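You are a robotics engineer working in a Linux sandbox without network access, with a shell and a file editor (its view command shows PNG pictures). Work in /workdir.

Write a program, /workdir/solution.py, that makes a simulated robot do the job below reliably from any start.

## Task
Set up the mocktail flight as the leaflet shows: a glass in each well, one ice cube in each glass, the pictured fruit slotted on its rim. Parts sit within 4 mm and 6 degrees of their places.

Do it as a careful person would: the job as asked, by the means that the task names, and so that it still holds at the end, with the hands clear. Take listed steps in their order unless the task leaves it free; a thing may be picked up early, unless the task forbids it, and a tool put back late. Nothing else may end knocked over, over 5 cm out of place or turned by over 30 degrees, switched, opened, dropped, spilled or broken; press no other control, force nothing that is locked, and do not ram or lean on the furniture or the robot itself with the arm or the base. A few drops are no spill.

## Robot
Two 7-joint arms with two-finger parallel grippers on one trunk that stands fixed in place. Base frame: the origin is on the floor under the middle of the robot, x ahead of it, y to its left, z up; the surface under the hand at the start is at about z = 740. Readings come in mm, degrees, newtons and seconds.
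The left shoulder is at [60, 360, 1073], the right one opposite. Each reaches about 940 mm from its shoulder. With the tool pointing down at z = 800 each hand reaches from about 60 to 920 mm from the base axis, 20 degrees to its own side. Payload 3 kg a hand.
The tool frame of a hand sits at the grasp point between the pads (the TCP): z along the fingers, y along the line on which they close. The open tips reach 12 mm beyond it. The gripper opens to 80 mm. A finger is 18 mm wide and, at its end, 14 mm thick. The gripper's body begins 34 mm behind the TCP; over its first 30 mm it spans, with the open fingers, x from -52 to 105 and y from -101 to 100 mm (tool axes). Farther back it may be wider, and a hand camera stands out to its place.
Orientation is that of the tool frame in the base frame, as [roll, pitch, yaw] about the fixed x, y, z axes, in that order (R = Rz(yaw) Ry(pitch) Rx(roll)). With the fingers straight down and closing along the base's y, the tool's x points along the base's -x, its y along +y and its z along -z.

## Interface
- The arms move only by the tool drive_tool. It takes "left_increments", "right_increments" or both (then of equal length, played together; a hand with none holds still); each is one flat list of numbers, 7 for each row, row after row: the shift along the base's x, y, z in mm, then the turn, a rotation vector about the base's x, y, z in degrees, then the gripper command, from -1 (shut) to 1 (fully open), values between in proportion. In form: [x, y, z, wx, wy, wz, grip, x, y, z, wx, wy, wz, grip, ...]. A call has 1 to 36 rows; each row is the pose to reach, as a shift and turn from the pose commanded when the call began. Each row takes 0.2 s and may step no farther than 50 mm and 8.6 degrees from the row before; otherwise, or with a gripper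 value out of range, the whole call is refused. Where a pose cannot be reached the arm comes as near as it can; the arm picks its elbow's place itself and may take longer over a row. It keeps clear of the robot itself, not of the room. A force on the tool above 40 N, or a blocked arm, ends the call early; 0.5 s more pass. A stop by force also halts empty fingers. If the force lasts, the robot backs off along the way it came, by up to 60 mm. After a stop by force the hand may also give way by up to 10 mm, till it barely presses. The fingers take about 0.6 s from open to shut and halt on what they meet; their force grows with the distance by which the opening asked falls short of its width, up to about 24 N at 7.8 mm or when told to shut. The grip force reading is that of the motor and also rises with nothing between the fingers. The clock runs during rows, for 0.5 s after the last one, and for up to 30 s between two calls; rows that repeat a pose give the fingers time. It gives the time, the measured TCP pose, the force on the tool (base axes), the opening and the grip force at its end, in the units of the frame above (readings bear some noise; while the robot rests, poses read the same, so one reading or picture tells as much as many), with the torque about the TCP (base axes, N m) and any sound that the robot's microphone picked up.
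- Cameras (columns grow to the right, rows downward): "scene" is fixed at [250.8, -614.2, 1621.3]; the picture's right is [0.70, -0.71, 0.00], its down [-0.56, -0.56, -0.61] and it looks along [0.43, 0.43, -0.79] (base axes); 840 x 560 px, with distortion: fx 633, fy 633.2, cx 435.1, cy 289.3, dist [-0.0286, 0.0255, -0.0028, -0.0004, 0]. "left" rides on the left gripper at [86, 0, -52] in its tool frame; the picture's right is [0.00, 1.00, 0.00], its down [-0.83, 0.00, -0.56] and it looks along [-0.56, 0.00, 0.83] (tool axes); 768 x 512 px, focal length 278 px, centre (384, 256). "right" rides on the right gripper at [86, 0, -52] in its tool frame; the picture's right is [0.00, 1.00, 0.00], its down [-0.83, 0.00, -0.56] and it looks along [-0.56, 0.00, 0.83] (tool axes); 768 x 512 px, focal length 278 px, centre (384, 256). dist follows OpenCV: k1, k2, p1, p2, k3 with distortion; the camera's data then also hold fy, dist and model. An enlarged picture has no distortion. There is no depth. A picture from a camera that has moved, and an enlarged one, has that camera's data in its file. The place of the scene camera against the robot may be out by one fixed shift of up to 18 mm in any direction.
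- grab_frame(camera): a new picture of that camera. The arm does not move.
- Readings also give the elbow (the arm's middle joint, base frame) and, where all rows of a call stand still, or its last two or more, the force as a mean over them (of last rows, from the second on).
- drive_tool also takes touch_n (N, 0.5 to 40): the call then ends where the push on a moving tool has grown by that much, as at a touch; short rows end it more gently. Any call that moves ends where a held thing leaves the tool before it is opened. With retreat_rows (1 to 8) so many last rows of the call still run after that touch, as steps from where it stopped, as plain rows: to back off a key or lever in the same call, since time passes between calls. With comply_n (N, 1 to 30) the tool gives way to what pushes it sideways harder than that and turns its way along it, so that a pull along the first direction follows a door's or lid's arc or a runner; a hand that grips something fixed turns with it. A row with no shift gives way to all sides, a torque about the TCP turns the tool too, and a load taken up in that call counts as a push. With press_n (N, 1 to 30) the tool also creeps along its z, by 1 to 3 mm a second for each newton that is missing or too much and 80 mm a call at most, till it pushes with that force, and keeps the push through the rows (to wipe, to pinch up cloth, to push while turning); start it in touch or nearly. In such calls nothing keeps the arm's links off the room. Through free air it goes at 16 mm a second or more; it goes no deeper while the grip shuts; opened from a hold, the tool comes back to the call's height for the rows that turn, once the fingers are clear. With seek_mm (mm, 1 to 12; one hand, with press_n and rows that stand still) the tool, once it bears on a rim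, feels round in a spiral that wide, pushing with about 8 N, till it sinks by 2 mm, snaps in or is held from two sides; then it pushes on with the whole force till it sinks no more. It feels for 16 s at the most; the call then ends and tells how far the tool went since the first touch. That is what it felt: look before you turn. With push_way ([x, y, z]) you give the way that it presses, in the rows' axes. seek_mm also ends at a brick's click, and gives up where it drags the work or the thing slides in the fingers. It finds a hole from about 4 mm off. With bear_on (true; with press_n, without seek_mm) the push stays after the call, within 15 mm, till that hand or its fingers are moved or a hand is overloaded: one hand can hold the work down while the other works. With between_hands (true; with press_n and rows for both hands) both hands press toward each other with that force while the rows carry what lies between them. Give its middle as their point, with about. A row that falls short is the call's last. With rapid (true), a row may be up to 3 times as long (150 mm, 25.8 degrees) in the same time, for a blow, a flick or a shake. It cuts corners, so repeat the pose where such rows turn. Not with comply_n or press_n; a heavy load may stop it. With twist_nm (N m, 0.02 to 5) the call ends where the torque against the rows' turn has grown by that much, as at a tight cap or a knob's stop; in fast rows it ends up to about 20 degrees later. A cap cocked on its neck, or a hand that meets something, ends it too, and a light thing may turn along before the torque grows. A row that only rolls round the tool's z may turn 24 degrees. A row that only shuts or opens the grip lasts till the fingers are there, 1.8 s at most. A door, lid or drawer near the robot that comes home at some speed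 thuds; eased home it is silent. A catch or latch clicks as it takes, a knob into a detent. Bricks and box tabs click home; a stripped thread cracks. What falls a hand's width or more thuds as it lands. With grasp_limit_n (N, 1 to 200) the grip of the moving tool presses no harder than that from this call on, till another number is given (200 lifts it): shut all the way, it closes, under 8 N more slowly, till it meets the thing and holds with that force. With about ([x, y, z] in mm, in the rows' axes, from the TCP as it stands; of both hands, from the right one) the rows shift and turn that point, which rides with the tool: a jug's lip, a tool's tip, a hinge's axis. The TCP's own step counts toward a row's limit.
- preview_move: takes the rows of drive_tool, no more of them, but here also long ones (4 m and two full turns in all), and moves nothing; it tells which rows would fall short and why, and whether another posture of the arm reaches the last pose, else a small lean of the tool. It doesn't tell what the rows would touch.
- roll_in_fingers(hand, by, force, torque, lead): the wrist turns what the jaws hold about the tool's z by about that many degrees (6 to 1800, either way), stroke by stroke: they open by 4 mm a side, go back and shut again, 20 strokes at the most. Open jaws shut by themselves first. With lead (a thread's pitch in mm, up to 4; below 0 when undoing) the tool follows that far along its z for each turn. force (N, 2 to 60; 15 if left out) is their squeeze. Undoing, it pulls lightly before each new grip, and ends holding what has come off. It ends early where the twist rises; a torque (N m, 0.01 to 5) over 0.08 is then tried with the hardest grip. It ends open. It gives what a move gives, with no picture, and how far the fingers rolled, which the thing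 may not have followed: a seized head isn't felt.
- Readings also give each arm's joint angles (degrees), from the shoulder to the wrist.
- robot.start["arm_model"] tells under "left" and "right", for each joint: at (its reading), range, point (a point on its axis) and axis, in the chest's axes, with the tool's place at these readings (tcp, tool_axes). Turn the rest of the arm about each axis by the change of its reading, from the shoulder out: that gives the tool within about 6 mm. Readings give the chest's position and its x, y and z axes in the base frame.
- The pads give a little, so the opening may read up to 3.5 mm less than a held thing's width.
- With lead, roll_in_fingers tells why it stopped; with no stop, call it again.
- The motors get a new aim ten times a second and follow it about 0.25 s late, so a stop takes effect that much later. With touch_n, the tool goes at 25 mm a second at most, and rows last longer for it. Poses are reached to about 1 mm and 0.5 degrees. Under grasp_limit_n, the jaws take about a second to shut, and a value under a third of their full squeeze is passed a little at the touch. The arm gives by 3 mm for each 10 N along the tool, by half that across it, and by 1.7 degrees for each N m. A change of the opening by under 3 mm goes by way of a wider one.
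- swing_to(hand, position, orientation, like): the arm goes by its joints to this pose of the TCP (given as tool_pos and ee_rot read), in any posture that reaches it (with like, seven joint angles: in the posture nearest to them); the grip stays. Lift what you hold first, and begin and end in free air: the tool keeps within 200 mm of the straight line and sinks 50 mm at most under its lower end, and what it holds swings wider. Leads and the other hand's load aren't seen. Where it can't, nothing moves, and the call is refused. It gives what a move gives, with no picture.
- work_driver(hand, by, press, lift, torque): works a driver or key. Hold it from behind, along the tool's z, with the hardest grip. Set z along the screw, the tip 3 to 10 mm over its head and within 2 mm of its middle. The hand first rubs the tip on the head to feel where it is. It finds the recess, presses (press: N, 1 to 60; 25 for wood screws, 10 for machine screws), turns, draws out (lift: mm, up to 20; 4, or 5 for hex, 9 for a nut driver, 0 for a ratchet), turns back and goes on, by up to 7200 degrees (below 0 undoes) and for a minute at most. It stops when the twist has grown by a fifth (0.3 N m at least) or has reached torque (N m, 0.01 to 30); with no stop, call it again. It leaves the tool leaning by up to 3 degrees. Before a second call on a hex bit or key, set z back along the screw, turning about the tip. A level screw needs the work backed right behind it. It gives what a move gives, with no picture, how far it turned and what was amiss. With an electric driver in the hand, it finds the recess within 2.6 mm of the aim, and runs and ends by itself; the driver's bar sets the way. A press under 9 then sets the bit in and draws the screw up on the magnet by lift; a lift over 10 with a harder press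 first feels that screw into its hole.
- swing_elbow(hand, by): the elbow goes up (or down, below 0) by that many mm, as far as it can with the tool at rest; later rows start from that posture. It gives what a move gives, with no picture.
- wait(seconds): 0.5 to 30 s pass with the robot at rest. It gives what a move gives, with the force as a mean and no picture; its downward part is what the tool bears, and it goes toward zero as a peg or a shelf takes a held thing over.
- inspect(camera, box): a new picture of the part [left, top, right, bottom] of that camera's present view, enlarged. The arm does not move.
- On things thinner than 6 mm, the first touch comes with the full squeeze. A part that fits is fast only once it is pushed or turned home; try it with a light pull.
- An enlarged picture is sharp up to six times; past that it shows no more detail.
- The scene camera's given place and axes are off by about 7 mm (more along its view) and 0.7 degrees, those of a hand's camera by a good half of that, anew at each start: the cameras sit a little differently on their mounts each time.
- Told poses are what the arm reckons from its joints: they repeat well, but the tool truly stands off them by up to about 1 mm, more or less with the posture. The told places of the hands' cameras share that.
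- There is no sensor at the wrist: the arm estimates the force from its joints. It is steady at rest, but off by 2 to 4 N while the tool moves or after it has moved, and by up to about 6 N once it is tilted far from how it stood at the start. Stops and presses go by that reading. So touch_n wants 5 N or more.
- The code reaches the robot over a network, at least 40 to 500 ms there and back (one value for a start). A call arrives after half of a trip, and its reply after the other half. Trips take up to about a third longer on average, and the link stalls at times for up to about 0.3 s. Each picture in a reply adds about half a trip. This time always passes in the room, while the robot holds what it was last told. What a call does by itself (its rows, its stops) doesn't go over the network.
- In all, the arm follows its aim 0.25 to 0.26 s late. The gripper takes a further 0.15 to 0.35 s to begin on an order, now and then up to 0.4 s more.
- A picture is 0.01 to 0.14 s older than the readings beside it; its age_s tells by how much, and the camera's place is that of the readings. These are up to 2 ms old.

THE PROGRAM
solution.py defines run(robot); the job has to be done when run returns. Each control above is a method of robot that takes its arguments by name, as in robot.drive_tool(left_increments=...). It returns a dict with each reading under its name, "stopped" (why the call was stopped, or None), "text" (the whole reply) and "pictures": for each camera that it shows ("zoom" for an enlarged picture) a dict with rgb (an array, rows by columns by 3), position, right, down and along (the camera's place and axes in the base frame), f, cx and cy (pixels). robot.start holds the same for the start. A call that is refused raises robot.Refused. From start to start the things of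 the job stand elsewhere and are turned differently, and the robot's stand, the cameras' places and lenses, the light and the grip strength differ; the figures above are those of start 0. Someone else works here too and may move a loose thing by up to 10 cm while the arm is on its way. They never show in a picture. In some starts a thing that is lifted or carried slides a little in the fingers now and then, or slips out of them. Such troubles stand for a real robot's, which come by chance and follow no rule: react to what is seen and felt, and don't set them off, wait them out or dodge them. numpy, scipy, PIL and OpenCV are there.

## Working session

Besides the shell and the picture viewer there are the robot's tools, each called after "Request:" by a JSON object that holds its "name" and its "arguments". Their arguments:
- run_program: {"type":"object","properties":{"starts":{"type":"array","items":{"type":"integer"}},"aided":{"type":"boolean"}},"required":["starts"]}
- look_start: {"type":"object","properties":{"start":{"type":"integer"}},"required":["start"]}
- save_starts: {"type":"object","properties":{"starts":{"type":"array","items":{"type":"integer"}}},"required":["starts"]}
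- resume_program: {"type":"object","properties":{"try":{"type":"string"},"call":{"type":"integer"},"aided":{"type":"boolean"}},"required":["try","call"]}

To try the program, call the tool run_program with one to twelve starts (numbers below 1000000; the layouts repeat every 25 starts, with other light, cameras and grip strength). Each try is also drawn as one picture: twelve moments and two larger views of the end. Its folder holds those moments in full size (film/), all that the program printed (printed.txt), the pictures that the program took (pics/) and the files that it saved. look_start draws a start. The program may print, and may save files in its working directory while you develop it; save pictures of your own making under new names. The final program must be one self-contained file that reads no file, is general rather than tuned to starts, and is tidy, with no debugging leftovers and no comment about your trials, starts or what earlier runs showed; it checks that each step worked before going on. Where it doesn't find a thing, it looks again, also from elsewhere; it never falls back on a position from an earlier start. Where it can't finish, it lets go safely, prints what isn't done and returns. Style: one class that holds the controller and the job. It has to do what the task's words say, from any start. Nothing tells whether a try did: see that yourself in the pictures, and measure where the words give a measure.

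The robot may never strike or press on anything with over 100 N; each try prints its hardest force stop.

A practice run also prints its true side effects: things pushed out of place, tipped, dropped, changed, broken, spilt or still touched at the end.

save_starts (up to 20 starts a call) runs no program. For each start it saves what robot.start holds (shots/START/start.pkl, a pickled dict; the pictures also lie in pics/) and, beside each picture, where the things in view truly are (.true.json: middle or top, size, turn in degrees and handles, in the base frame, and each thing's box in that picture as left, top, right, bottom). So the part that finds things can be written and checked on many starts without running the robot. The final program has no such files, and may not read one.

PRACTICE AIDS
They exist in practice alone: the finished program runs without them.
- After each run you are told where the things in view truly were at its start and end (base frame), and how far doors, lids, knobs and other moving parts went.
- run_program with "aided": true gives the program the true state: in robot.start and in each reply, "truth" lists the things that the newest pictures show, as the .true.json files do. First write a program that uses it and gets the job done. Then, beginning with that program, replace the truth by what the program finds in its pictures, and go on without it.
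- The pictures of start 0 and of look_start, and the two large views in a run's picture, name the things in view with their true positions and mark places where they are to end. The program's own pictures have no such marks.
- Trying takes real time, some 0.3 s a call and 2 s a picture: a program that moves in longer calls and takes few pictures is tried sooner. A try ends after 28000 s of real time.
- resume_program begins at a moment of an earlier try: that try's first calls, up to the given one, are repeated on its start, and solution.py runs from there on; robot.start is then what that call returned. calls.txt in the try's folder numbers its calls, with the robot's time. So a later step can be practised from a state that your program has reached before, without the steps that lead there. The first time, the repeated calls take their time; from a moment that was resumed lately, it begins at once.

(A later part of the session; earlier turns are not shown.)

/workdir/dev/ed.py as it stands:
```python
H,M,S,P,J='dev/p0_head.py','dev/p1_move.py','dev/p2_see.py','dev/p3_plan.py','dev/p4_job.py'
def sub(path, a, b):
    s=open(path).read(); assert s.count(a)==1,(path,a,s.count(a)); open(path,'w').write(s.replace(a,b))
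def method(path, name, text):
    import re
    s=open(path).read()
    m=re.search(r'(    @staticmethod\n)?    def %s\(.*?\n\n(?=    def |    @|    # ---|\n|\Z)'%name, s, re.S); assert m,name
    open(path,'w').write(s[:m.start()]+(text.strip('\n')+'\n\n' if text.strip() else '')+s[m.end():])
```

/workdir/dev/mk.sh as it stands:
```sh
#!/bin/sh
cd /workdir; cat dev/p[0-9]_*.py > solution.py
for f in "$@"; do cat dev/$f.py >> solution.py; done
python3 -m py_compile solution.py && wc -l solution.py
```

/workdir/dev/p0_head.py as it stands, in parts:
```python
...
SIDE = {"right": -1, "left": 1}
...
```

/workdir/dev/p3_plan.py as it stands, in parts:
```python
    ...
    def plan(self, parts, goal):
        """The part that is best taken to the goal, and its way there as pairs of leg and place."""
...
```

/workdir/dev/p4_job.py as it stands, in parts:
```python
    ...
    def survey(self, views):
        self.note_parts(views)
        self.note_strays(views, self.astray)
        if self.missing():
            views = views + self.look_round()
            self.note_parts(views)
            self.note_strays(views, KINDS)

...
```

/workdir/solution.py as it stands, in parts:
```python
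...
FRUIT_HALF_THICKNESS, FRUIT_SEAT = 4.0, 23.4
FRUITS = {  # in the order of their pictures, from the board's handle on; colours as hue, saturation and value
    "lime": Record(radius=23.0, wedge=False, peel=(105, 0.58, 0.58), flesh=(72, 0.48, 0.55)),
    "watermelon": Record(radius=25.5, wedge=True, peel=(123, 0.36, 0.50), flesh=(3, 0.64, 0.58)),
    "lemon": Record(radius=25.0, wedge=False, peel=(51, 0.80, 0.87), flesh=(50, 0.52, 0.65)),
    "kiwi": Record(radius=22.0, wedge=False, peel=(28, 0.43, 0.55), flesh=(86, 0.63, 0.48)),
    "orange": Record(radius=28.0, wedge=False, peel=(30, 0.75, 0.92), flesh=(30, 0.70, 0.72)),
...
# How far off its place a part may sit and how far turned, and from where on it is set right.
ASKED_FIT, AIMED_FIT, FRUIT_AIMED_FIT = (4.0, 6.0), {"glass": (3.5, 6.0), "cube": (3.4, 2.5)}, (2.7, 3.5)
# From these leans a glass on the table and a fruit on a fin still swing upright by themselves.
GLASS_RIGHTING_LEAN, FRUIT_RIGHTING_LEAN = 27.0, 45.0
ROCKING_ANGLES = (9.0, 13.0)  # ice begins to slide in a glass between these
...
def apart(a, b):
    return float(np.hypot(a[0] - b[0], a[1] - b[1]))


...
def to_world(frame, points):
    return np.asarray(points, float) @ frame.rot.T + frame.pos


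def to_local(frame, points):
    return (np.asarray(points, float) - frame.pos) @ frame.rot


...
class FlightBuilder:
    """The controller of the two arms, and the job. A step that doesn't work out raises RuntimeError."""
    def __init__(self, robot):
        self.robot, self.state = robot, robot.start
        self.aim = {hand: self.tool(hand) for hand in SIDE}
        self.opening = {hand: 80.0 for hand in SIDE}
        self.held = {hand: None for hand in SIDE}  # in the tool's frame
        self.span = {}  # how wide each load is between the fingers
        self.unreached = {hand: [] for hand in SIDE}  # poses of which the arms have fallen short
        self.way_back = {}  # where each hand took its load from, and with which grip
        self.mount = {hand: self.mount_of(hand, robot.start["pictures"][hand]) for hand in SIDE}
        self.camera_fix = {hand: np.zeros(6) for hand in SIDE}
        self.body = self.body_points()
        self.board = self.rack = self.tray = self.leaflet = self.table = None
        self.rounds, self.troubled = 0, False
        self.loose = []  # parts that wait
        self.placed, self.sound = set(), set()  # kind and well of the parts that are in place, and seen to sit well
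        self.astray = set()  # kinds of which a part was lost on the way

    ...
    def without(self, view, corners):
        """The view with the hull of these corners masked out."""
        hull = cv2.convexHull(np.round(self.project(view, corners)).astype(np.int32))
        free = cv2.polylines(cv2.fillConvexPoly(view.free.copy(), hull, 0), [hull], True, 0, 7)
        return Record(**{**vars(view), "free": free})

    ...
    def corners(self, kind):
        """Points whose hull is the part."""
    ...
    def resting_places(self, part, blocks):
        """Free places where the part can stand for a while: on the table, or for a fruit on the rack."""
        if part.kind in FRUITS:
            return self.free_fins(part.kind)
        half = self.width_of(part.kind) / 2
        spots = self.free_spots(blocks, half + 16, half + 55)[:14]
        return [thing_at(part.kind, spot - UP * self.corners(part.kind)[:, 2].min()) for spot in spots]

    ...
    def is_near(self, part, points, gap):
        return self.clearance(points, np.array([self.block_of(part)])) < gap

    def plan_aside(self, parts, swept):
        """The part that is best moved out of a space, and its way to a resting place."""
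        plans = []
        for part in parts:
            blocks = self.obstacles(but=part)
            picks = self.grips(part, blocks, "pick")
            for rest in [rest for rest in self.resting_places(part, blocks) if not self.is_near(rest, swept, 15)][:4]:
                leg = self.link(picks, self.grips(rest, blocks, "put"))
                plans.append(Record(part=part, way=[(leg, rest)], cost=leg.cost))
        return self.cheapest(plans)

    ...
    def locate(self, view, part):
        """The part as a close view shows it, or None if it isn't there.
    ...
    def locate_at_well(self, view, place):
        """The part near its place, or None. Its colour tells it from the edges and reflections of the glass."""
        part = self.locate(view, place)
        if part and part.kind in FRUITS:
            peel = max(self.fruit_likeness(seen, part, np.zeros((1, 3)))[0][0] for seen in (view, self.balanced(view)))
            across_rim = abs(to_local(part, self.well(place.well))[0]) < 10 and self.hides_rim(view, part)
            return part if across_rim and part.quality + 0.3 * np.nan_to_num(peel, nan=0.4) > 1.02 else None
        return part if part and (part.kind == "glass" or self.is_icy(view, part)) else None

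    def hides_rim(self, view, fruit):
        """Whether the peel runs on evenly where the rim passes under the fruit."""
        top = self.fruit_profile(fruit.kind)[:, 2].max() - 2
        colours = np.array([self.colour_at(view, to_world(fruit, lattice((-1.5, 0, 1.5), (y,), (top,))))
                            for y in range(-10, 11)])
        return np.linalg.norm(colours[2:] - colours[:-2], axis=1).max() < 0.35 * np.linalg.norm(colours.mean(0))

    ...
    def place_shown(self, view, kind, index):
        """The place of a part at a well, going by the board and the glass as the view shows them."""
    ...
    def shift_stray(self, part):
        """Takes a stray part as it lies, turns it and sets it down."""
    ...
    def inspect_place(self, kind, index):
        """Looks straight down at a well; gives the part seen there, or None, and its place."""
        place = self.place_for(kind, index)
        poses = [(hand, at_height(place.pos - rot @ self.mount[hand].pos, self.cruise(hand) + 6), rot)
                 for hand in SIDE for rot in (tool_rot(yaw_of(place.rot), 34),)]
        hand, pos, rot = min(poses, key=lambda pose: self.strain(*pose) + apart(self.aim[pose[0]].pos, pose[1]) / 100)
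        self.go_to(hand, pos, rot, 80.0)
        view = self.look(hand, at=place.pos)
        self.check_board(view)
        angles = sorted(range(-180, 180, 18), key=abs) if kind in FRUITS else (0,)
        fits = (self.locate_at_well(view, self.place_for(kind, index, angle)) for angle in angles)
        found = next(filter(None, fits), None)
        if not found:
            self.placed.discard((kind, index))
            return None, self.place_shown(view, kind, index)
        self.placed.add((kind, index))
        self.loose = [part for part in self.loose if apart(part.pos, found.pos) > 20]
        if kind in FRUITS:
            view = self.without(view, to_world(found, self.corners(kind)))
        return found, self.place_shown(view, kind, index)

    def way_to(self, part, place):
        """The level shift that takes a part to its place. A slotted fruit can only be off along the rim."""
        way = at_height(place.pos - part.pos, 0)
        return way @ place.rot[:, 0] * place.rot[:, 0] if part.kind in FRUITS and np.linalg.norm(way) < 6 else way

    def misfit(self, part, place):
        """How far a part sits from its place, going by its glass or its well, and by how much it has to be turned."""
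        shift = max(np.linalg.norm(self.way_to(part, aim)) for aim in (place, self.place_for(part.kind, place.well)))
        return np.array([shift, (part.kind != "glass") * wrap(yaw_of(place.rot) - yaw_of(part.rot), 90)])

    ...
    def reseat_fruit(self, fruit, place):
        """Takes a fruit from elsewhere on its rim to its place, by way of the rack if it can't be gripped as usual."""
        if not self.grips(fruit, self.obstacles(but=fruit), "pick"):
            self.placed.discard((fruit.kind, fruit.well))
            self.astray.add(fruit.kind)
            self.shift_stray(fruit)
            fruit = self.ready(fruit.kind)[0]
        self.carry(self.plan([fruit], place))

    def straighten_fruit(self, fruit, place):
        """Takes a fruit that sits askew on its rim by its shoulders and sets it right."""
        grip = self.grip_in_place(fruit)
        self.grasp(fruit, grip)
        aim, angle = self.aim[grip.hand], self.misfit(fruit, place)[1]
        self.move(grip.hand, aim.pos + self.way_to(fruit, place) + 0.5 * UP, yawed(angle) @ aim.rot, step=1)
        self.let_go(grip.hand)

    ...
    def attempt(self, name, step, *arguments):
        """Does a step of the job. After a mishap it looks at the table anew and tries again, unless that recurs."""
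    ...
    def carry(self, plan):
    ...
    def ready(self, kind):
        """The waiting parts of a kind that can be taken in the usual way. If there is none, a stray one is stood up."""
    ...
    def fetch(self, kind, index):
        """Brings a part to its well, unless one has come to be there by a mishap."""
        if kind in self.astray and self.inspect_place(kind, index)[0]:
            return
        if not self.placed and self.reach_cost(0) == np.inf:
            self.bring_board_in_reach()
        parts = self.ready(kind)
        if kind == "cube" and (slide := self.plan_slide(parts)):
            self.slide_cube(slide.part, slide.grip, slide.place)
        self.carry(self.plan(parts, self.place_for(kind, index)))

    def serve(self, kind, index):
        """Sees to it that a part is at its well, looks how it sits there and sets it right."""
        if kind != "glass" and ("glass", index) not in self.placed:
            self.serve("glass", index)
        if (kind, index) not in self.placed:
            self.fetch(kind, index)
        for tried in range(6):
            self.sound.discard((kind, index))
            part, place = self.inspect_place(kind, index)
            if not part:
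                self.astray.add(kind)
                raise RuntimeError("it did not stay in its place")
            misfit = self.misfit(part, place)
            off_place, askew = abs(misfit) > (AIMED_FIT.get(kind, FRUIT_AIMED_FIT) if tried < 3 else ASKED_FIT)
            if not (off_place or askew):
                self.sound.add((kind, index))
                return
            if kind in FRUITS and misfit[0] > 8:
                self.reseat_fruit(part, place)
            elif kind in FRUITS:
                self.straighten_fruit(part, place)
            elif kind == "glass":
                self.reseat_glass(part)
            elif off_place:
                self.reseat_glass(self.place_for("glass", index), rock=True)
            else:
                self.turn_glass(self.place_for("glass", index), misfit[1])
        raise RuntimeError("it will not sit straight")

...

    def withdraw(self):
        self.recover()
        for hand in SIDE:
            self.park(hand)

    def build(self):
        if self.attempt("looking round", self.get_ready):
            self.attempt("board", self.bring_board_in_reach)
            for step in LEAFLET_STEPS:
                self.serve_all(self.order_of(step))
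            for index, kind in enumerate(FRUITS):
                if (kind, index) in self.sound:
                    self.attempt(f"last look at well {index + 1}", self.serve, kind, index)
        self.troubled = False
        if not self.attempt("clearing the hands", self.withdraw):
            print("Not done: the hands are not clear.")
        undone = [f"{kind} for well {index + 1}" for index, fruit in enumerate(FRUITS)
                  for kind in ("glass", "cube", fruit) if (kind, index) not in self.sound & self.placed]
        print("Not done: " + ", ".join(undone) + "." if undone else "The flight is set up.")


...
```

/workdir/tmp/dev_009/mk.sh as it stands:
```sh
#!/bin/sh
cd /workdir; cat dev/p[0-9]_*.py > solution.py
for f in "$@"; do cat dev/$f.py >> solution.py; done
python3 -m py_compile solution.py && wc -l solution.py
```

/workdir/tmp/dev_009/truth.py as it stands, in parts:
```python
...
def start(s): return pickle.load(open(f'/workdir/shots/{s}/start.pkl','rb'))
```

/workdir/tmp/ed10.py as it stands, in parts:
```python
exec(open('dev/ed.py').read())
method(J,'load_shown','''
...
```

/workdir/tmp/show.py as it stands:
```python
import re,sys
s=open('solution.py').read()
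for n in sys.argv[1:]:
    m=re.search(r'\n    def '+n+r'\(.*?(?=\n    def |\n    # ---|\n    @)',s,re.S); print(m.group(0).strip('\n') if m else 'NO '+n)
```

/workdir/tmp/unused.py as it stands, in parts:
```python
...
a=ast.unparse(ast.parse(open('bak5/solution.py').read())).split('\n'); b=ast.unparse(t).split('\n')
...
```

```bash
cd /workdir && python - <<'EOF'
exec(open('dev/ed.py').read())
sub(J,'''            across_rim = abs(to_local(part, self.well(place.well))[0]) < 10 and self.hides_rim(view, part)
            return part if across_rim and part.quality + 0.3 * np.nan_to_num(peel, nan=0.4) > 1.02 else None
''','''            merit = part.quality + 0.3 * np.nan_to_num(peel, nan=0.4)
            return part if merit > 1.03 and self.is_on_rim(view, part) else None
''')
sub(J,'''    def hides_rim(self, view, fruit):
        """Whether the peel runs on evenly where the rim passes under the fruit."""
''','''    def is_on_rim(self, view, fruit):
        """Whether the fruit stands across the rim, and its peel runs on evenly where the rim passes under it."""
        well = self.well(fruit.well)
        if abs(to_local(fruit, well)[0]) > 10 or apart(fruit.pos, well) > FRUIT_SEAT + 6:
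            return False
''')
sub(J,'''            view = self.without(view, to_world(found, self.corners(kind)))
        return found, self.place_shown(view, kind, index)
''','''            view = self.without(view, to_world(found, self.corners(kind)))
            found.cube_is_off = ("cube", index) in self.sound and self.is_cube_off(view, index)
        return found, self.place_shown(view, kind, index)

    def is_cube_off(self, view, index):
        """Whether what shows of the cube at a well is clearly out of its place."""
        place = self.place_shown(view, "cube", index)
        cube = self.locate(view, place)
        return bool(cube and cube.quality > 0.9 and (abs(self.misfit(cube, place)) > CUBE_KEPT_FIT).any())
''')
sub(H,'(2.7, 3.5)\n','(2.7, 3.5)\nCUBE_KEPT_FIT = (3.9, 5.3)\n')
sub(J,'''            if not (off_place or askew):
                self.sound.add((kind, index))
                return
            if kind in FRUITS and misfit[0] > 8:
                self.reseat_fruit(part, place)
            elif kind in FRUITS:
                self.straighten_fruit(part, place)
''','''            if not (off_place or askew or kind in FRUITS and part.cube_is_off):
                self.sound.add((kind, index))
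                return
            if kind in FRUITS and misfit[0] > 8:
                self.reseat_fruit(part, place)
            elif kind in FRUITS and (off_place or askew):
                self.straighten_fruit(part, place)
            elif kind in FRUITS:
                self.reseat_cube(part)
''')
sub(J,'''    def straighten_fruit(self, fruit, place):''','''    def reseat_cube(self, fruit):
        """Sets right the cube under a fruit, which meanwhile waits on the rack."""
        self.sound.discard(("cube", fruit.well))
        self.carry(self.plan_aside([fruit], fruit.pos[None], choices=15))
        self.serve("cube", fruit.well)
        self.fetch(fruit.kind, fruit.well)

    def straighten_fruit(self, fruit, place):''')
sub(P,'def plan_aside(self, parts, swept):','def plan_aside(self, parts, swept, choices=4):')
sub(P,'''            for rest in [rest for rest in self.resting_places(part, blocks) if not self.is_near(rest, swept, 15)][:4]:
''','''            rests = [rest for rest in self.resting_places(part, blocks) if not self.is_near(rest, swept, 15)]
            for rest in rests[:choices]:
''')
EOF
cat > dev/x9.py <<'EOF'


def run(robot):
    b = FlightBuilder(robot)
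    b.placed = {(k, i) for i, f in enumerate(FRUITS) for k in ("glass", "cube", f)}
    b.sound = set(b.placed)
    for name in "reseat_cube turn_glass reseat_glass straighten_fruit fetch misfit".split():
        def wrapper(*a, _f=getattr(b, name), _n=name, **k):
            r = _f(*a, **k)
            print(_n, getattr(a[0], "kind", a[0]), None if r is None else np.round(r, 1))
            return r
        setattr(b, name, wrapper)
    b.attempt("ready", b.get_ready)
    b.attempt("kiwi", b.serve, "kiwi", 3)
    b.withdraw()
    print(len(b.sound), len(b.placed), len(b.loose))
EOF
sh dev/mk.sh; python tmp/unused.py | head -5 | cut -c1-200; awk 'length>120' solution.py; sh dev/mk.sh x9
```

```text
2111 solution.py
unused run
unused __init__
['FlightBuilder']
['--- ', '+++ ', "-ASKED_FIT, AIMED_FIT, FRUIT_AIMED_FIT = ((4.0, 6.0), {'glass': (3.5, 6.0), 'cube': (3.4, 4.0)}, (2.7, 3.5))", "+ASKED_FIT, AIMED_FIT, FRUIT_AIMED_FIT = ((4.0, 6.0), {'glass': (3.5, 
2127 solution.py
```

Request:
{"name": "resume_program", "arguments": {"try": "041_start186", "call": 847, "aided": false}}

```text
start 186: the program crashed; ended at 1663 s after 0 calls; force stops 0; side effects: none; picture: runs/044_start186/film.png
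truly, at the start (base frame, mm): flight board middle [840.0, -9.0, 750.0], turned -82.0 degrees; tasting glass middle [556.0, 66.0, 777.0], turned 40.0 degrees; small ice cube middle [813.0, -369.0, 750.0], turned -104.0 degrees; lime wheel middle [640.0, -155.0, 785.0], turned -81.0 degrees; tasting glass middle [605.0, -42.0, 777.0], turned -166.0 degrees; small ice cube middle [528.0, -506.0, 750.0], turned -20.0 degrees; watermelon wedge middle [569.0, -167.0, 782.0], turned -81.0 degrees; tasting glass middle [667.0, 231.0, 777.0], turned -72.0 degrees; small ice cube middle [602.0, -413.0, 754.0], turned -100.0 degrees; lemon wheel middle [668.0, -323.0, 785.0], turned -81.0 degrees; tasting glass middle [579.0, 273.0, 777.0], turned 119.0 degrees; small ice cube middle [650.0, -452.0, 754.0], turned -72.0 degrees; kiwi slice middle [583.0, -251.0, 785.0], turned -81.0 degrees; tasting glass middle [669.0, 105.0, 777.0], turned -111.0 degrees; small ice cube middle [694.0, -595.0, 750.0], turned 159.0 degrees; orange wheel middle [597.0, -335.0, 785.0], turned -81.0 degrees
truly, at the end (base frame, mm): flight board middle [840.0, -9.0, 750.0], turned -82.0 degrees; tasting glass middle [883.0, -175.0, 789.0], turned 13.0 degrees; lime wheel middle [836.0, 150.0, 824.0], turned -82.0 degrees; tasting glass middle [869.0, -87.0, 789.0], turned -157.0 degrees; watermelon wedge middle [848.0, 64.0, 821.0], turned -81.0 degrees; tasting glass middle [894.0, -262.0, 789.0], turned -121.0 degrees; lemon wheel middle [863.0, -24.0, 824.0], turned -83.0 degrees; tasting glass middle [844.0, 88.0, 789.0], turned 81.0 degrees; kiwi slice middle [873.0, -111.0, 824.0], turned 100.0 degrees; tasting glass middle [832.0, 174.0, 789.0], turned 176.0 degrees; orange wheel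 middle [888.0, -199.0, 824.0], turned -82.0 degrees; tasting glass middle [858.0, 0.0, 789.0], turned 27.0 degrees; pineapple wedge middle [898.0, -286.0, 821.0], turned -80.0 degrees; ice plate middle [650.0, -455.0, 746.0], turned 0.0 degrees; garnish holder middle [618.0, -245.0, 764.0], turned -81.0 degrees
Traceback (most recent call last):
  File "solution.py", line 2115, in run
    b = FlightBuilder(robot)
  File "solution.py", line 187, in __init__
    self.mount = {hand: self.mount_of(hand, robot.start["pictures"][hand]) for hand in SIDE}
                                            ~~~~~~~~~~~~~~~~~~~~~~~^^^^^^
KeyError: 'right'
```

```bash
cd /workdir && python - <<'EOF'
s=open('dev/x9.py').read()
s=s.replace('''    b = FlightBuilder(robot)
''','''    start = dict(robot.wait(seconds=1))
    start["pictures"] = {h: robot.grab_frame(camera=h)["pictures"][h] for h in SIDE}
    robot.start = start
    b = FlightBuilder(robot)
''')
open('dev/x9.py','w').write(s)
EOF
sh dev/mk.sh x9
```

```text
2130 solution.py
```

Request:
{"name": "resume_program", "arguments": {"try": "041_start186", "call": 847, "aided": false}}

```text
start 186: the program crashed; ended at 1707 s after 30 calls; force stops 0; side effects: none; picture: runs/045_start186/film.png
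truly, at the start (base frame, mm): flight board middle [840.0, -9.0, 750.0], turned -82.0 degrees; tasting glass middle [556.0, 66.0, 777.0], turned 40.0 degrees; small ice cube middle [813.0, -369.0, 750.0], turned -104.0 degrees; lime wheel middle [640.0, -155.0, 785.0], turned -81.0 degrees; tasting glass middle [605.0, -42.0, 777.0], turned -166.0 degrees; small ice cube middle [528.0, -506.0, 750.0], turned -20.0 degrees; watermelon wedge middle [569.0, -167.0, 782.0], turned -81.0 degrees; tasting glass middle [667.0, 231.0, 777.0], turned -72.0 degrees; small ice cube middle [602.0, -413.0, 754.0], turned -100.0 degrees; lemon wheel middle [668.0, -323.0, 785.0], turned -81.0 degrees; tasting glass middle [579.0, 273.0, 777.0], turned 119.0 degrees; small ice cube middle [650.0, -452.0, 754.0], turned -72.0 degrees; kiwi slice middle [583.0, -251.0, 785.0], turned -81.0 degrees; tasting glass middle [669.0, 105.0, 777.0], turned -111.0 degrees; small ice cube middle [694.0, -595.0, 750.0], turned 159.0 degrees; orange wheel middle [597.0, -335.0, 785.0], turned -81.0 degrees
truly, at the end (base frame, mm): flight board middle [840.0, -9.0, 750.0], turned -82.0 degrees; tasting glass middle [883.0, -175.0, 789.0], turned 13.0 degrees; lime wheel middle [836.0, 150.0, 824.0], turned -82.0 degrees; tasting glass middle [869.0, -87.0, 789.0], turned -157.0 degrees; watermelon wedge middle [848.0, 64.0, 821.0], turned -81.0 degrees; tasting glass middle [894.0, -262.0, 789.0], turned -121.0 degrees; lemon wheel middle [863.0, -24.0, 824.0], turned -83.0 degrees; tasting glass middle [844.0, 88.0, 789.0], turned 81.0 degrees; kiwi slice middle [873.0, -111.0, 824.0], turned 100.0 degrees; tasting glass middle [832.0, 174.0, 789.0], turned 176.0 degrees; orange wheel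 middle [888.0, -199.0, 824.0], turned -82.0 degrees; tasting glass middle [858.0, 0.0, 789.0], turned 27.0 degrees; pineapple wedge middle [898.0, -286.0, 821.0], turned -80.0 degrees; ice plate middle [650.0, -455.0, 746.0], turned 0.0 degrees; garnish holder middle [618.0, -245.0, 764.0], turned -81.0 degrees
Traceback (most recent call last):
  File "solution.py", line 2127, in run
    b.attempt("ready", b.get_ready)
    ~~~~~~~~~^^^^^^^^^^^^^^^^^^^^^^
  File "solution.py", line 1970, in attempt
    step(*arguments)
    ~~~~^^^^^^^^^^^^
  File "solution.py", line 1498, in get_ready
    views = self.look_for_board()
  File "solution.py", line 1505, in look_for_board
    board = self.find_board(views)
  File "solution.py", line 742, in find_board
    ways = [max(ways, key=lambda way: way.rot[:, 0] @ self.board.rot[:, 0])]
            ~~~^^^^^^^^^^^^^^^^^^^^^^^^^^^^^^^^^^^^^^^^^^^^^^^^^^^^^^^^^^^^
  File "solution.py", line 742, in <lambda>
    ways = [max(ways, key=lambda way: way.rot[:, 0] @ self.board.rot[:, 0])]
                                                      ^^^^^^^^^^^^^^
AttributeError: 'NoneType' object has no attribute 'rot'
```

```bash
cd /workdir && python - <<'EOF'
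s=open('dev/x9.py').read()
two='''    b.placed = {(k, i) for i, f in enumerate(FRUITS) for k in ("glass", "cube", f)}
    b.sound = set(b.placed)
'''
s=s.replace(two,'''    survey = b.survey

    def first_survey(views):
        b.placed = {(k, i) for i, f in enumerate(FRUITS) for k in ("glass", "cube", f)}
        b.sound = set(b.placed)
        b.survey = survey
        survey(views)
    b.survey = first_survey
''')
open('dev/x9.py','w').write(s)
EOF
sh dev/mk.sh x9
```

```text
2136 solution.py
```

Request:
{"name": "resume_program", "arguments": {"try": "041_start186", "call": 847, "aided": false}}

```text
start 186: the program ran to its end; ended at 2065 s after 174 calls; force stops 0; side effects: none; picture: runs/046_start186/film.png
truly, at the start (base frame, mm): flight board middle [840.0, -9.0, 750.0], turned -82.0 degrees; tasting glass middle [556.0, 66.0, 777.0], turned 40.0 degrees; small ice cube middle [813.0, -369.0, 750.0], turned -104.0 degrees; lime wheel middle [640.0, -155.0, 785.0], turned -81.0 degrees; tasting glass middle [605.0, -42.0, 777.0], turned -166.0 degrees; small ice cube middle [528.0, -506.0, 750.0], turned -20.0 degrees; watermelon wedge middle [569.0, -167.0, 782.0], turned -81.0 degrees; tasting glass middle [667.0, 231.0, 777.0], turned -72.0 degrees; small ice cube middle [602.0, -413.0, 754.0], turned -100.0 degrees; lemon wheel middle [668.0, -323.0, 785.0], turned -81.0 degrees; tasting glass middle [579.0, 273.0, 777.0], turned 119.0 degrees; small ice cube middle [650.0, -452.0, 754.0], turned -72.0 degrees; kiwi slice middle [583.0, -251.0, 785.0], turned -81.0 degrees; tasting glass middle [669.0, 105.0, 777.0], turned -111.0 degrees; small ice cube middle [694.0, -595.0, 750.0], turned 159.0 degrees; orange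 wheel middle [597.0, -335.0, 785.0], turned -81.0 degrees
truly, at the end (base frame, mm): flight board middle [840.0, -9.0, 750.0], turned -82.0 degrees; tasting glass middle [883.0, -175.0, 789.0], turned 16.0 degrees; lime wheel middle [836.0, 150.0, 824.0], turned -82.0 degrees; tasting glass middle [871.0, -87.0, 789.0], turned -150.0 degrees; small ice cube middle [882.0, -172.0, 773.0], turned -168.0 degrees; watermelon wedge middle [848.0, 64.0, 821.0], turned -81.0 degrees; tasting glass middle [894.0, -262.0, 789.0], turned -121.0 degrees; lemon wheel middle [863.0, -24.0, 824.0], turned -83.0 degrees; tasting glass middle [844.0, 88.0, 789.0], turned 81.0 degrees; small ice cube middle [873.0, -89.0, 773.0], turned 23.0 degrees; kiwi slice middle [873.0, -111.0, 824.0], turned 99.0 degrees; tasting glass middle [832.0, 174.0, 789.0], turned 176.0 degrees; orange wheel middle [890.0, -198.0, 824.0], turned -73.0 degrees; tasting glass middle [858.0, 0.0, 789.0], turned 27.0 degrees; small ice cube middle [859.0, 1.0, 774.0], turned -71.0 degrees; pineapple wedge middle [898.0, -286.0, 821.0], turned -80.0 degrees
misfit cube [ 2.4 -8.3]
misfit kiwi [ 0.9 -1.9]
kiwi: the kiwi slipped out of the fingers
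fetch kiwi None
misfit kiwi [ 4.8 -4.5]
misfit kiwi [ 4.8 -4.5]
kiwi: the right hand did not get there (stopped in row 4 (right hand): the held thing left the tool; the commanded pose is now the measured one)
misfit kiwi [ 4.1 -5.4]
misfit kiwi [ 4.1 -5.4]
straighten_fruit kiwi None
misfit kiwi [ 0.9 -0.6]
17 18 0
```

```bash
cd /workdir && python - <<'EOF'
import glob,cv2,numpy as np
num=lambda f:int(f.split('/')[-1].split('_')[0])
fs=sorted(glob.glob('runs/046_start186/pics/*_zoom.png'),key=num)
print([num(f) for f in fs][-20:])
ims=[]
for f in fs[-12:]:
    im=cv2.resize(cv2.imread(f),(480,320),interpolation=cv2.INTER_AREA); cv2.putText(im,str(num(f)),(4,20),0,0.7,(0,255,255),2); ims.append(im)
ims+=[ims[0]*0]*(-len(ims)%4)
cv2.imwrite('tmp/a.png',np.vstack([np.hstack(ims[i:i+4]) for i in range(0,len(ims),4)]))
EOF
python tmp/show.py shut_on | cut -c5-; grep -n "_FORCE" dev/p0_head.py; sh dev/mk.sh
```

```text
[914, 916, 940, 942, 1003, 1005, 1007, 1057, 1059, 1082]
def shut_on(self, hand, kind, width):
    """Shuts the fingers on a part. A squashed kiwi works its way out of them, so it is taken anew."""
    self.span[hand] = width
    for again in range(5):
        if again:
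            self.set_opening(hand, width + 9, rows=4)
        self.set_opening(hand, 0.0, rows=7, grasp_limit_n=GRIP_FORCE.get(kind, FRUIT_GRIP_FORCE))
        if self.state["stopped"] or kind == "kiwi":
            self.set_opening(hand, 0.0, rows=7)
        if kind != "kiwi" or self.state[hand + "_grip_width"] > width - 3.3:
            break
    if not self.holds(hand):
        raise RuntimeError(f"the fingers missed the {kind}")
51:GRIP_FORCE, FRUIT_GRIP_FORCE, FULL_FORCE = {"glass": 12, "cube": 7, "kiwi": 1}, 5, 200
2111 solution.py
```

View /workdir/tmp/a.png

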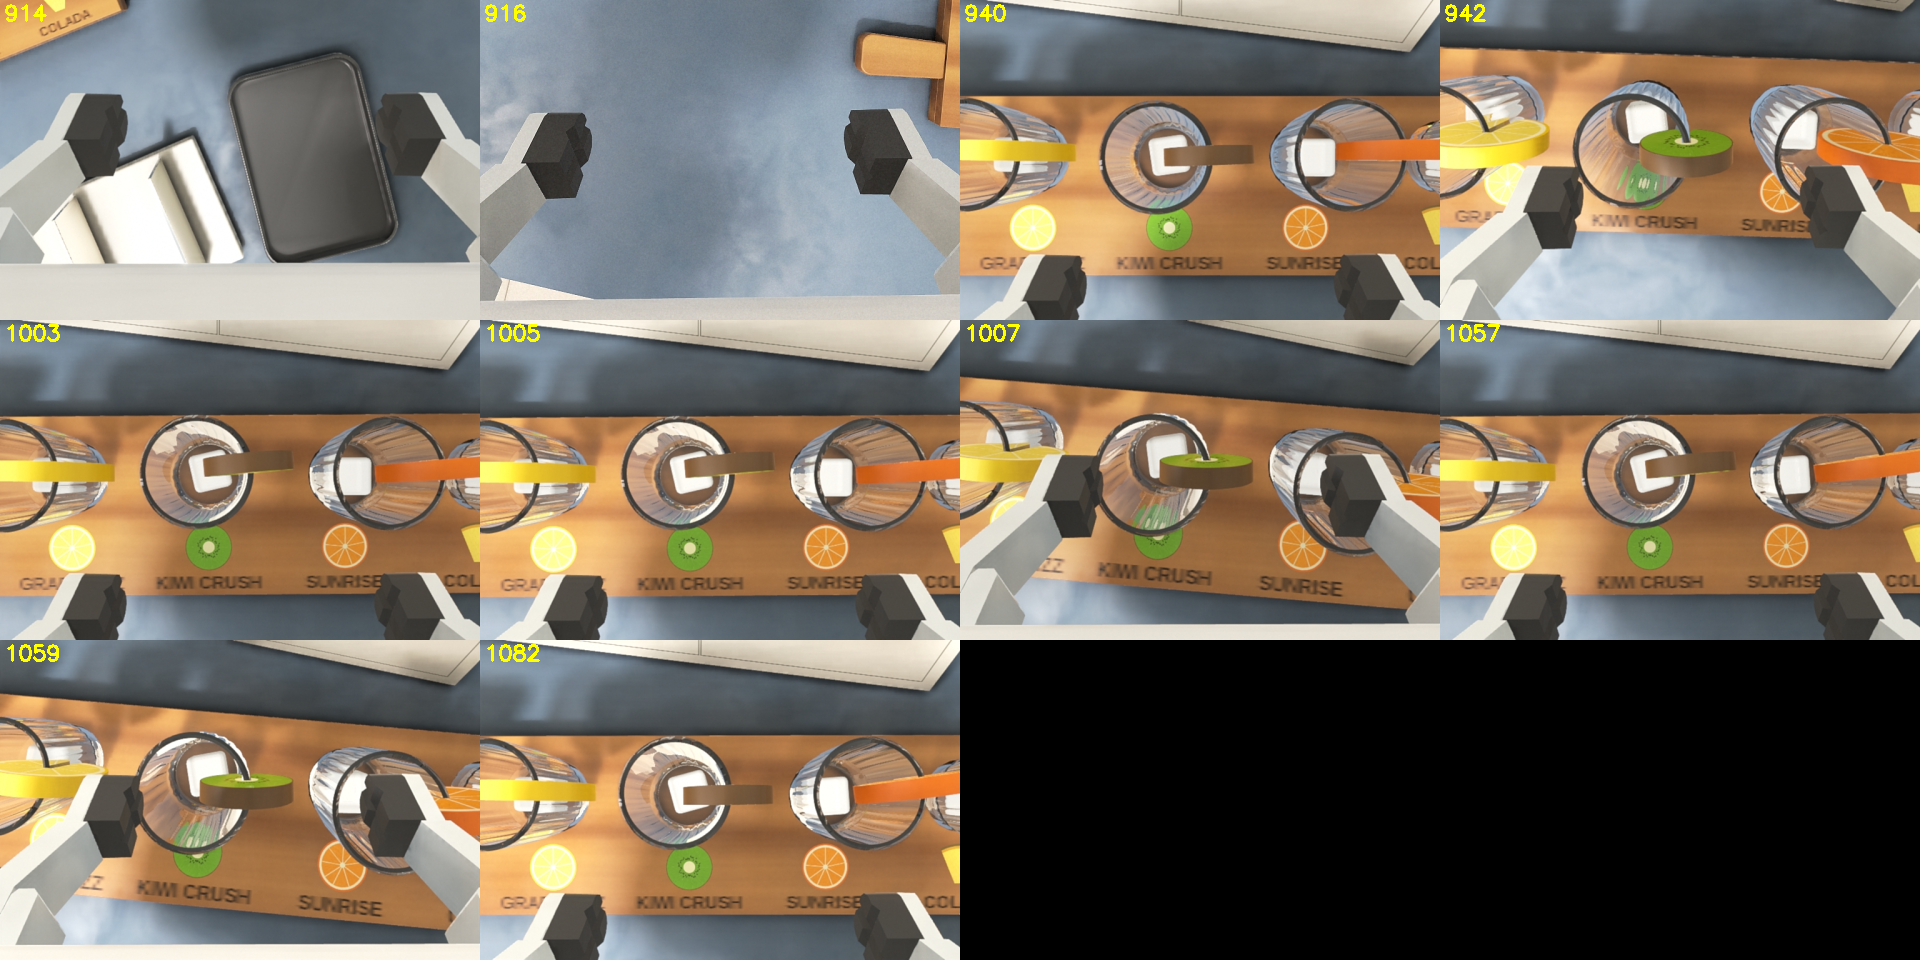

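```bash
cd /workdir && cp bak7/p3_plan.py dev/p3_plan.py && python - <<'EOF'
exec(open('dev/ed.py').read())
import re
s=open(J).read()
s=re.sub(r'    def reseat_cube\(.*?(?=    def straighten_fruit)','',s,flags=re.S); open(J,'w').write(s)
sub(J,'if not (off_place or askew or kind in FRUITS and part.cube_is_off):','if not (off_place or askew):')
sub(J,'''            elif kind in FRUITS and (off_place or askew):
                self.straighten_fruit(part, place)
            elif kind in FRUITS:
                self.reseat_cube(part)
''','''            elif kind in FRUITS:
                self.straighten_fruit(part, place)
''')
sub(J,'''            found.cube_is_off = ("cube", index) in self.sound and self.is_cube_off(view, index)
''','''            self.check_cube(view, index)
''')
method(J,'is_cube_off','''    def check_cube(self, view, index):
        """Notes whether the cube at a well is still in its place, if enough of it shows beside the fruit."""
        place = self.place_shown(view, "cube", index)
        cube = self.locate(view, place)
        if cube and cube.quality > 0.9:
            self.sound.discard(("cube", index))
            if (abs(self.misfit(cube, place)) <= ASKED_FIT).all():
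                self.sound.add(("cube", index))
''')
sub(H,'CUBE_KEPT_FIT = (3.9, 5.3)\n','')
sub(J,'''            self.shift_stray(fruit)
            fruit = self.ready(fruit.kind)[0]
        self.carry(self.plan([fruit], place))
''','''            self.shift_stray(fruit)
            self.fetch(fruit.kind, place.well)
        else:
            self.carry(self.plan([fruit], place))
''')
sub(J,'''        """Brings a part to its well, unless one has come to be there by a mishap."""''','''        """Brings a part to its well, unless a mishap has left one there. A lost fruit may have upset its cube."""''')
sub(J,'''        parts = self.ready(kind)
        if kind == "cube" and''','''        parts = self.ready(kind)
        if kind in FRUITS and kind in self.astray and ("cube", index) in self.placed:
            self.serve("cube", index)
        if kind == "cube" and''')
sub(J,'''            for index, kind in enumerate(FRUITS):
                if (kind, index) in self.sound:
                    self.attempt(f"last look at well {index + 1}", self.serve, kind, index)
''','''            self.look_over_flight()
''')
sub(J,'''    def withdraw(self):''','''    def look_over_flight(self):
        """Looks at each finished well and sets right what has shifted, till a round has needed no grip."""
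        for _ in range(3):
            grasps = self.grasps
            for index, kind in enumerate(FRUITS):
                if (kind, index) in self.sound:
                    self.attempt(f"last look at well {index + 1}", self.serve, kind, index)
            if self.grasps == grasps:
                return

    def withdraw(self):''')
sub(M,'self.rounds, self.troubled = 0, False','self.rounds, self.grasps, self.troubled = 0, 0, False')
sub(J,'''        self.span[hand] = width
        for again''','''        self.span[hand] = width
        self.grasps += 1
        for again''')
s=open('dev/x9.py').read()
s=s.replace('reseat_cube ','reseat_fruit shift_stray ')
s=s.replace('''    b.attempt("kiwi", b.serve, "kiwi", 3)
''','''    part, place = b.inspect_place("kiwi", 3)
    print(("cube", 3) in b.sound)
    grips = b.grips

    def none_once(*a):
        b.grips = grips
        return {}
    b.grips = none_once
    try:
        b.reseat_fruit(part, place)
    except RuntimeError as e:
        print("trouble", e)
        b.troubled = True
    b.attempt("kiwi", b.serve, "kiwi", 3)
    b.look_over_flight()
''')
open('dev/x9.py','w').write(s)
EOF
sh dev/mk.sh; python tmp/unused.py | head -3 | cut -c1-200; awk 'length>120' solution.py; grep -n "astray\.\(add\|discard\)" solution.py; sh dev/mk.sh x9
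```

```text
2115 solution.py
unused run
unused __init__
['FlightBuilder']
256:            self.astray.add(kind)
1534:                self.astray.add(kind)
1757:                self.astray.add("glass")
1915:            self.astray.add(fruit.kind)
2025:                self.astray.add(kind)
2154 solution.py
```

Request:
{"name": "resume_program", "arguments": {"try": "041_start186", "call": 847, "aided": false}}

```text
start 186: the program ran to its end; ended at 3345 s after 617 calls; force stops 0; side effects: kiwi garnish broken; picture: runs/047_start186/film.png
truly, at the start (base frame, mm): flight board middle [840.0, -9.0, 750.0], turned -82.0 degrees; tasting glass middle [556.0, 66.0, 777.0], turned 40.0 degrees; small ice cube middle [813.0, -369.0, 750.0], turned -104.0 degrees; lime wheel middle [640.0, -155.0, 785.0], turned -81.0 degrees; tasting glass middle [605.0, -42.0, 777.0], turned -166.0 degrees; small ice cube middle [528.0, -506.0, 750.0], turned -20.0 degrees; watermelon wedge middle [569.0, -167.0, 782.0], turned -81.0 degrees; tasting glass middle [667.0, 231.0, 777.0], turned -72.0 degrees; small ice cube middle [602.0, -413.0, 754.0], turned -100.0 degrees; lemon wheel middle [668.0, -323.0, 785.0], turned -81.0 degrees; tasting glass middle [579.0, 273.0, 777.0], turned 119.0 degrees; small ice cube middle [650.0, -452.0, 754.0], turned -72.0 degrees; kiwi slice middle [583.0, -251.0, 785.0], turned -81.0 degrees; tasting glass middle [669.0, 105.0, 777.0], turned -111.0 degrees; small ice cube middle [694.0, -595.0, 750.0], turned 159.0 degrees; orange wheel middle [597.0, -335.0, 785.0], turned -81.0 degrees
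truly, at the end (base frame, mm): flight board middle [840.0, -9.0, 750.0], turned -82.0 degrees; tasting glass middle [883.0, -175.0, 789.0], turned 13.0 degrees; lime wheel middle [836.0, 150.0, 824.0], turned -82.0 degrees; tasting glass middle [870.0, -84.0, 794.0], turned -157.0 degrees; small ice cube middle [882.0, -175.0, 773.0], turned -172.0 degrees; watermelon wedge middle [848.0, 64.0, 821.0], turned -81.0 degrees; tasting glass middle [894.0, -262.0, 789.0], turned -121.0 degrees; small ice cube middle [894.0, -261.0, 773.0], turned 8.0 degrees; lemon wheel middle [862.0, -22.0, 826.0], turned -84.0 degrees; tasting glass middle [844.0, 88.0, 789.0], turned 81.0 degrees; kiwi slice middle [873.0, -89.0, 836.0], turned 99.0 degrees; tasting glass middle [832.0, 174.0, 789.0], turned 176.0 degrees; orange wheel middle [888.0, -199.0, 824.0], turned -82.0 degrees; tasting glass middle [858.0, 1.0, 790.0], turned 27.0 degrees; pineapple wedge middle [898.0, -286.0, 821.0], turned -80.0 degrees; ice plate middle [650.0, -455.0, 746.0], turned 0.0 degrees
misfit cube [ 2.3 -8.4]
False
trouble the kiwi slipped out of the fingers
kiwi: the glass is not to be seen in its well
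kiwi: none is to be seen
kiwi: none is to be seen
kiwi: none is to be seen
misfit cube [1.1 0.5]
misfit lime [ 0.8 -0.2]
misfit cube [1.2 0.6]
misfit watermelon [ 0.8 -0.6]
misfit cube [2.1 0.3]
misfit lemon [2.1 4.1]
misfit lemon [2.1 4.1]
straighten_fruit lemon None
misfit cube [ 2.1 -0.1]
misfit lemon [1.3 2.2]
last look at well 4: none is to be seen
last look at well 4: none is to be seen
last look at well 4: none is to be seen
misfit cube [ 1.  -0.1]
misfit orange [1.8 0.2]
misfit cube [1.3 0.1]
misfit pineapple [ 0.4 -1.6]
misfit cube [1.1 0.4]
misfit lime [ 0.7 -0.2]
misfit cube [1.2 0.6]
misfit watermelon [ 0.8 -0.7]
misfit cube [ 2.2 -0.2]
misfit lemon [1.3 2.2]
last look at well 4: none is to be seen
last look at well 4: none is to be seen
last look at well 4: none is to be seen
misfit cube [1. 0.]
misfit orange [1.8 0.2]
misfit cube [1.3 0.1]
misfit pineapple [ 0.4 -1.6]
17 16 0
```

```bash
cd /workdir && sh dev/mk.sh && mkdir -p bak8 && cp dev/p*.py solution.py bak8/ && diff bak7/solution.py solution.py | grep '^>' | cut -c3-; tail -4 solution.py
```

```text
2115 solution.py
LESS_BLUE = (0, 0, -1.5)
        self.rounds, self.grasps, self.troubled = 0, 0, False
    def search(self, view, frame, rows, shifts, tint=ANY):
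        strength = np.tanh(self.contrast(change, rows[:, 6:] + tint) / 45)
        return (strength * seen).sum(1) / np.maximum(seen.sum(1), len(rows) / 3)
    def fit(self, view, thing, within=0.0, yaws=(0,), spread=(20, 20, 0.01, 0.01, 0.01, 20), squash=1.0, tint=ANY):
        """The thing where the view shows it, sought so far round, at these turns and by this tint."""
            thing = max((self.best_shift([soft], trial, shifts, squash, tint) for trial in trials),
    def best_shift(self, views, thing, shifts, squash=1.0, tint=ANY):
        merit = np.mean([self.search(view, thing, self.squashed_edges(thing, view, squash), shifts, tint)
        """The part as a close view shows it, or None if it isn't there.

        A cube may lie on any face. A fruit on a rim is told from the cube under it by being less blue.
        """
        tints = (ANY, LESS_BLUE) if part.kind in FRUITS and part.well is not None else (ANY,)
        fits = [self.fit(view, guess, within=7, yaws=yaws, spread=(20, 20, 3, 0.01, 0.01, 20), tint=tint)
                for guess, tint in product(guesses, tints)]
            peel = max(self.fruit_likeness(seen, part, np.zeros((1, 3)))[0][0] for seen in (view, self.balanced(view)))
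            merit = part.quality + 0.3 * np.nan_to_num(peel, nan=0.4)
            return part if merit > 1.03 and self.is_on_rim(view, part) else None
    def is_on_rim(self, view, fruit):
        """Whether the fruit stands across the rim, and its peel runs on evenly where the rim passes under it."""
        well = self.well(fruit.well)
        if abs(to_local(fruit, well)[0]) > 10 or apart(fruit.pos, well) > FRUIT_SEAT + 6:
            return False
        top = self.fruit_profile(fruit.kind)[:, 2].max() - 2
        colours = np.array([self.colour_at(view, to_world(fruit, lattice((-1.5, 0, 1.5), (y,), (top,))))
                            for y in range(-10, 11)])
        return np.linalg.norm(colours[2:] - colours[:-2], axis=1).max() < 0.35 * np.linalg.norm(colours.mean(0))

        self.grasps += 1
            self.check_cube(view, index)
    def check_cube(self, view, index):
        """Notes whether the cube at a well is still in its place, if enough of it shows beside the fruit."""
        place = self.place_shown(view, "cube", index)
        cube = self.locate(view, place)
        if cube and cube.quality > 0.9:
            self.sound.discard(("cube", index))
            if (abs(self.misfit(cube, place)) <= ASKED_FIT).all():
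                self.sound.add(("cube", index))

            self.fetch(fruit.kind, place.well)
        else:
            self.carry(self.plan([fruit], place))
        """Brings a part to its well, unless a mishap has left one there. A lost fruit may have upset its cube."""
        if kind in FRUITS and kind in self.astray and ("cube", index) in self.placed:
            self.serve("cube", index)
    def look_over_flight(self):
        """Looks at each finished well and sets right what has shifted, till a round has needed no grip."""
        for _ in range(3):
            grasps = self.grasps
            for index, kind in enumerate(FRUITS):
                if (kind, index) in self.sound:
                    self.attempt(f"last look at well {index + 1}", self.serve, kind, index)
            if self.grasps == grasps:
                return

            self.look_over_flight()


def run(robot):
    FlightBuilder(robot).build()
```

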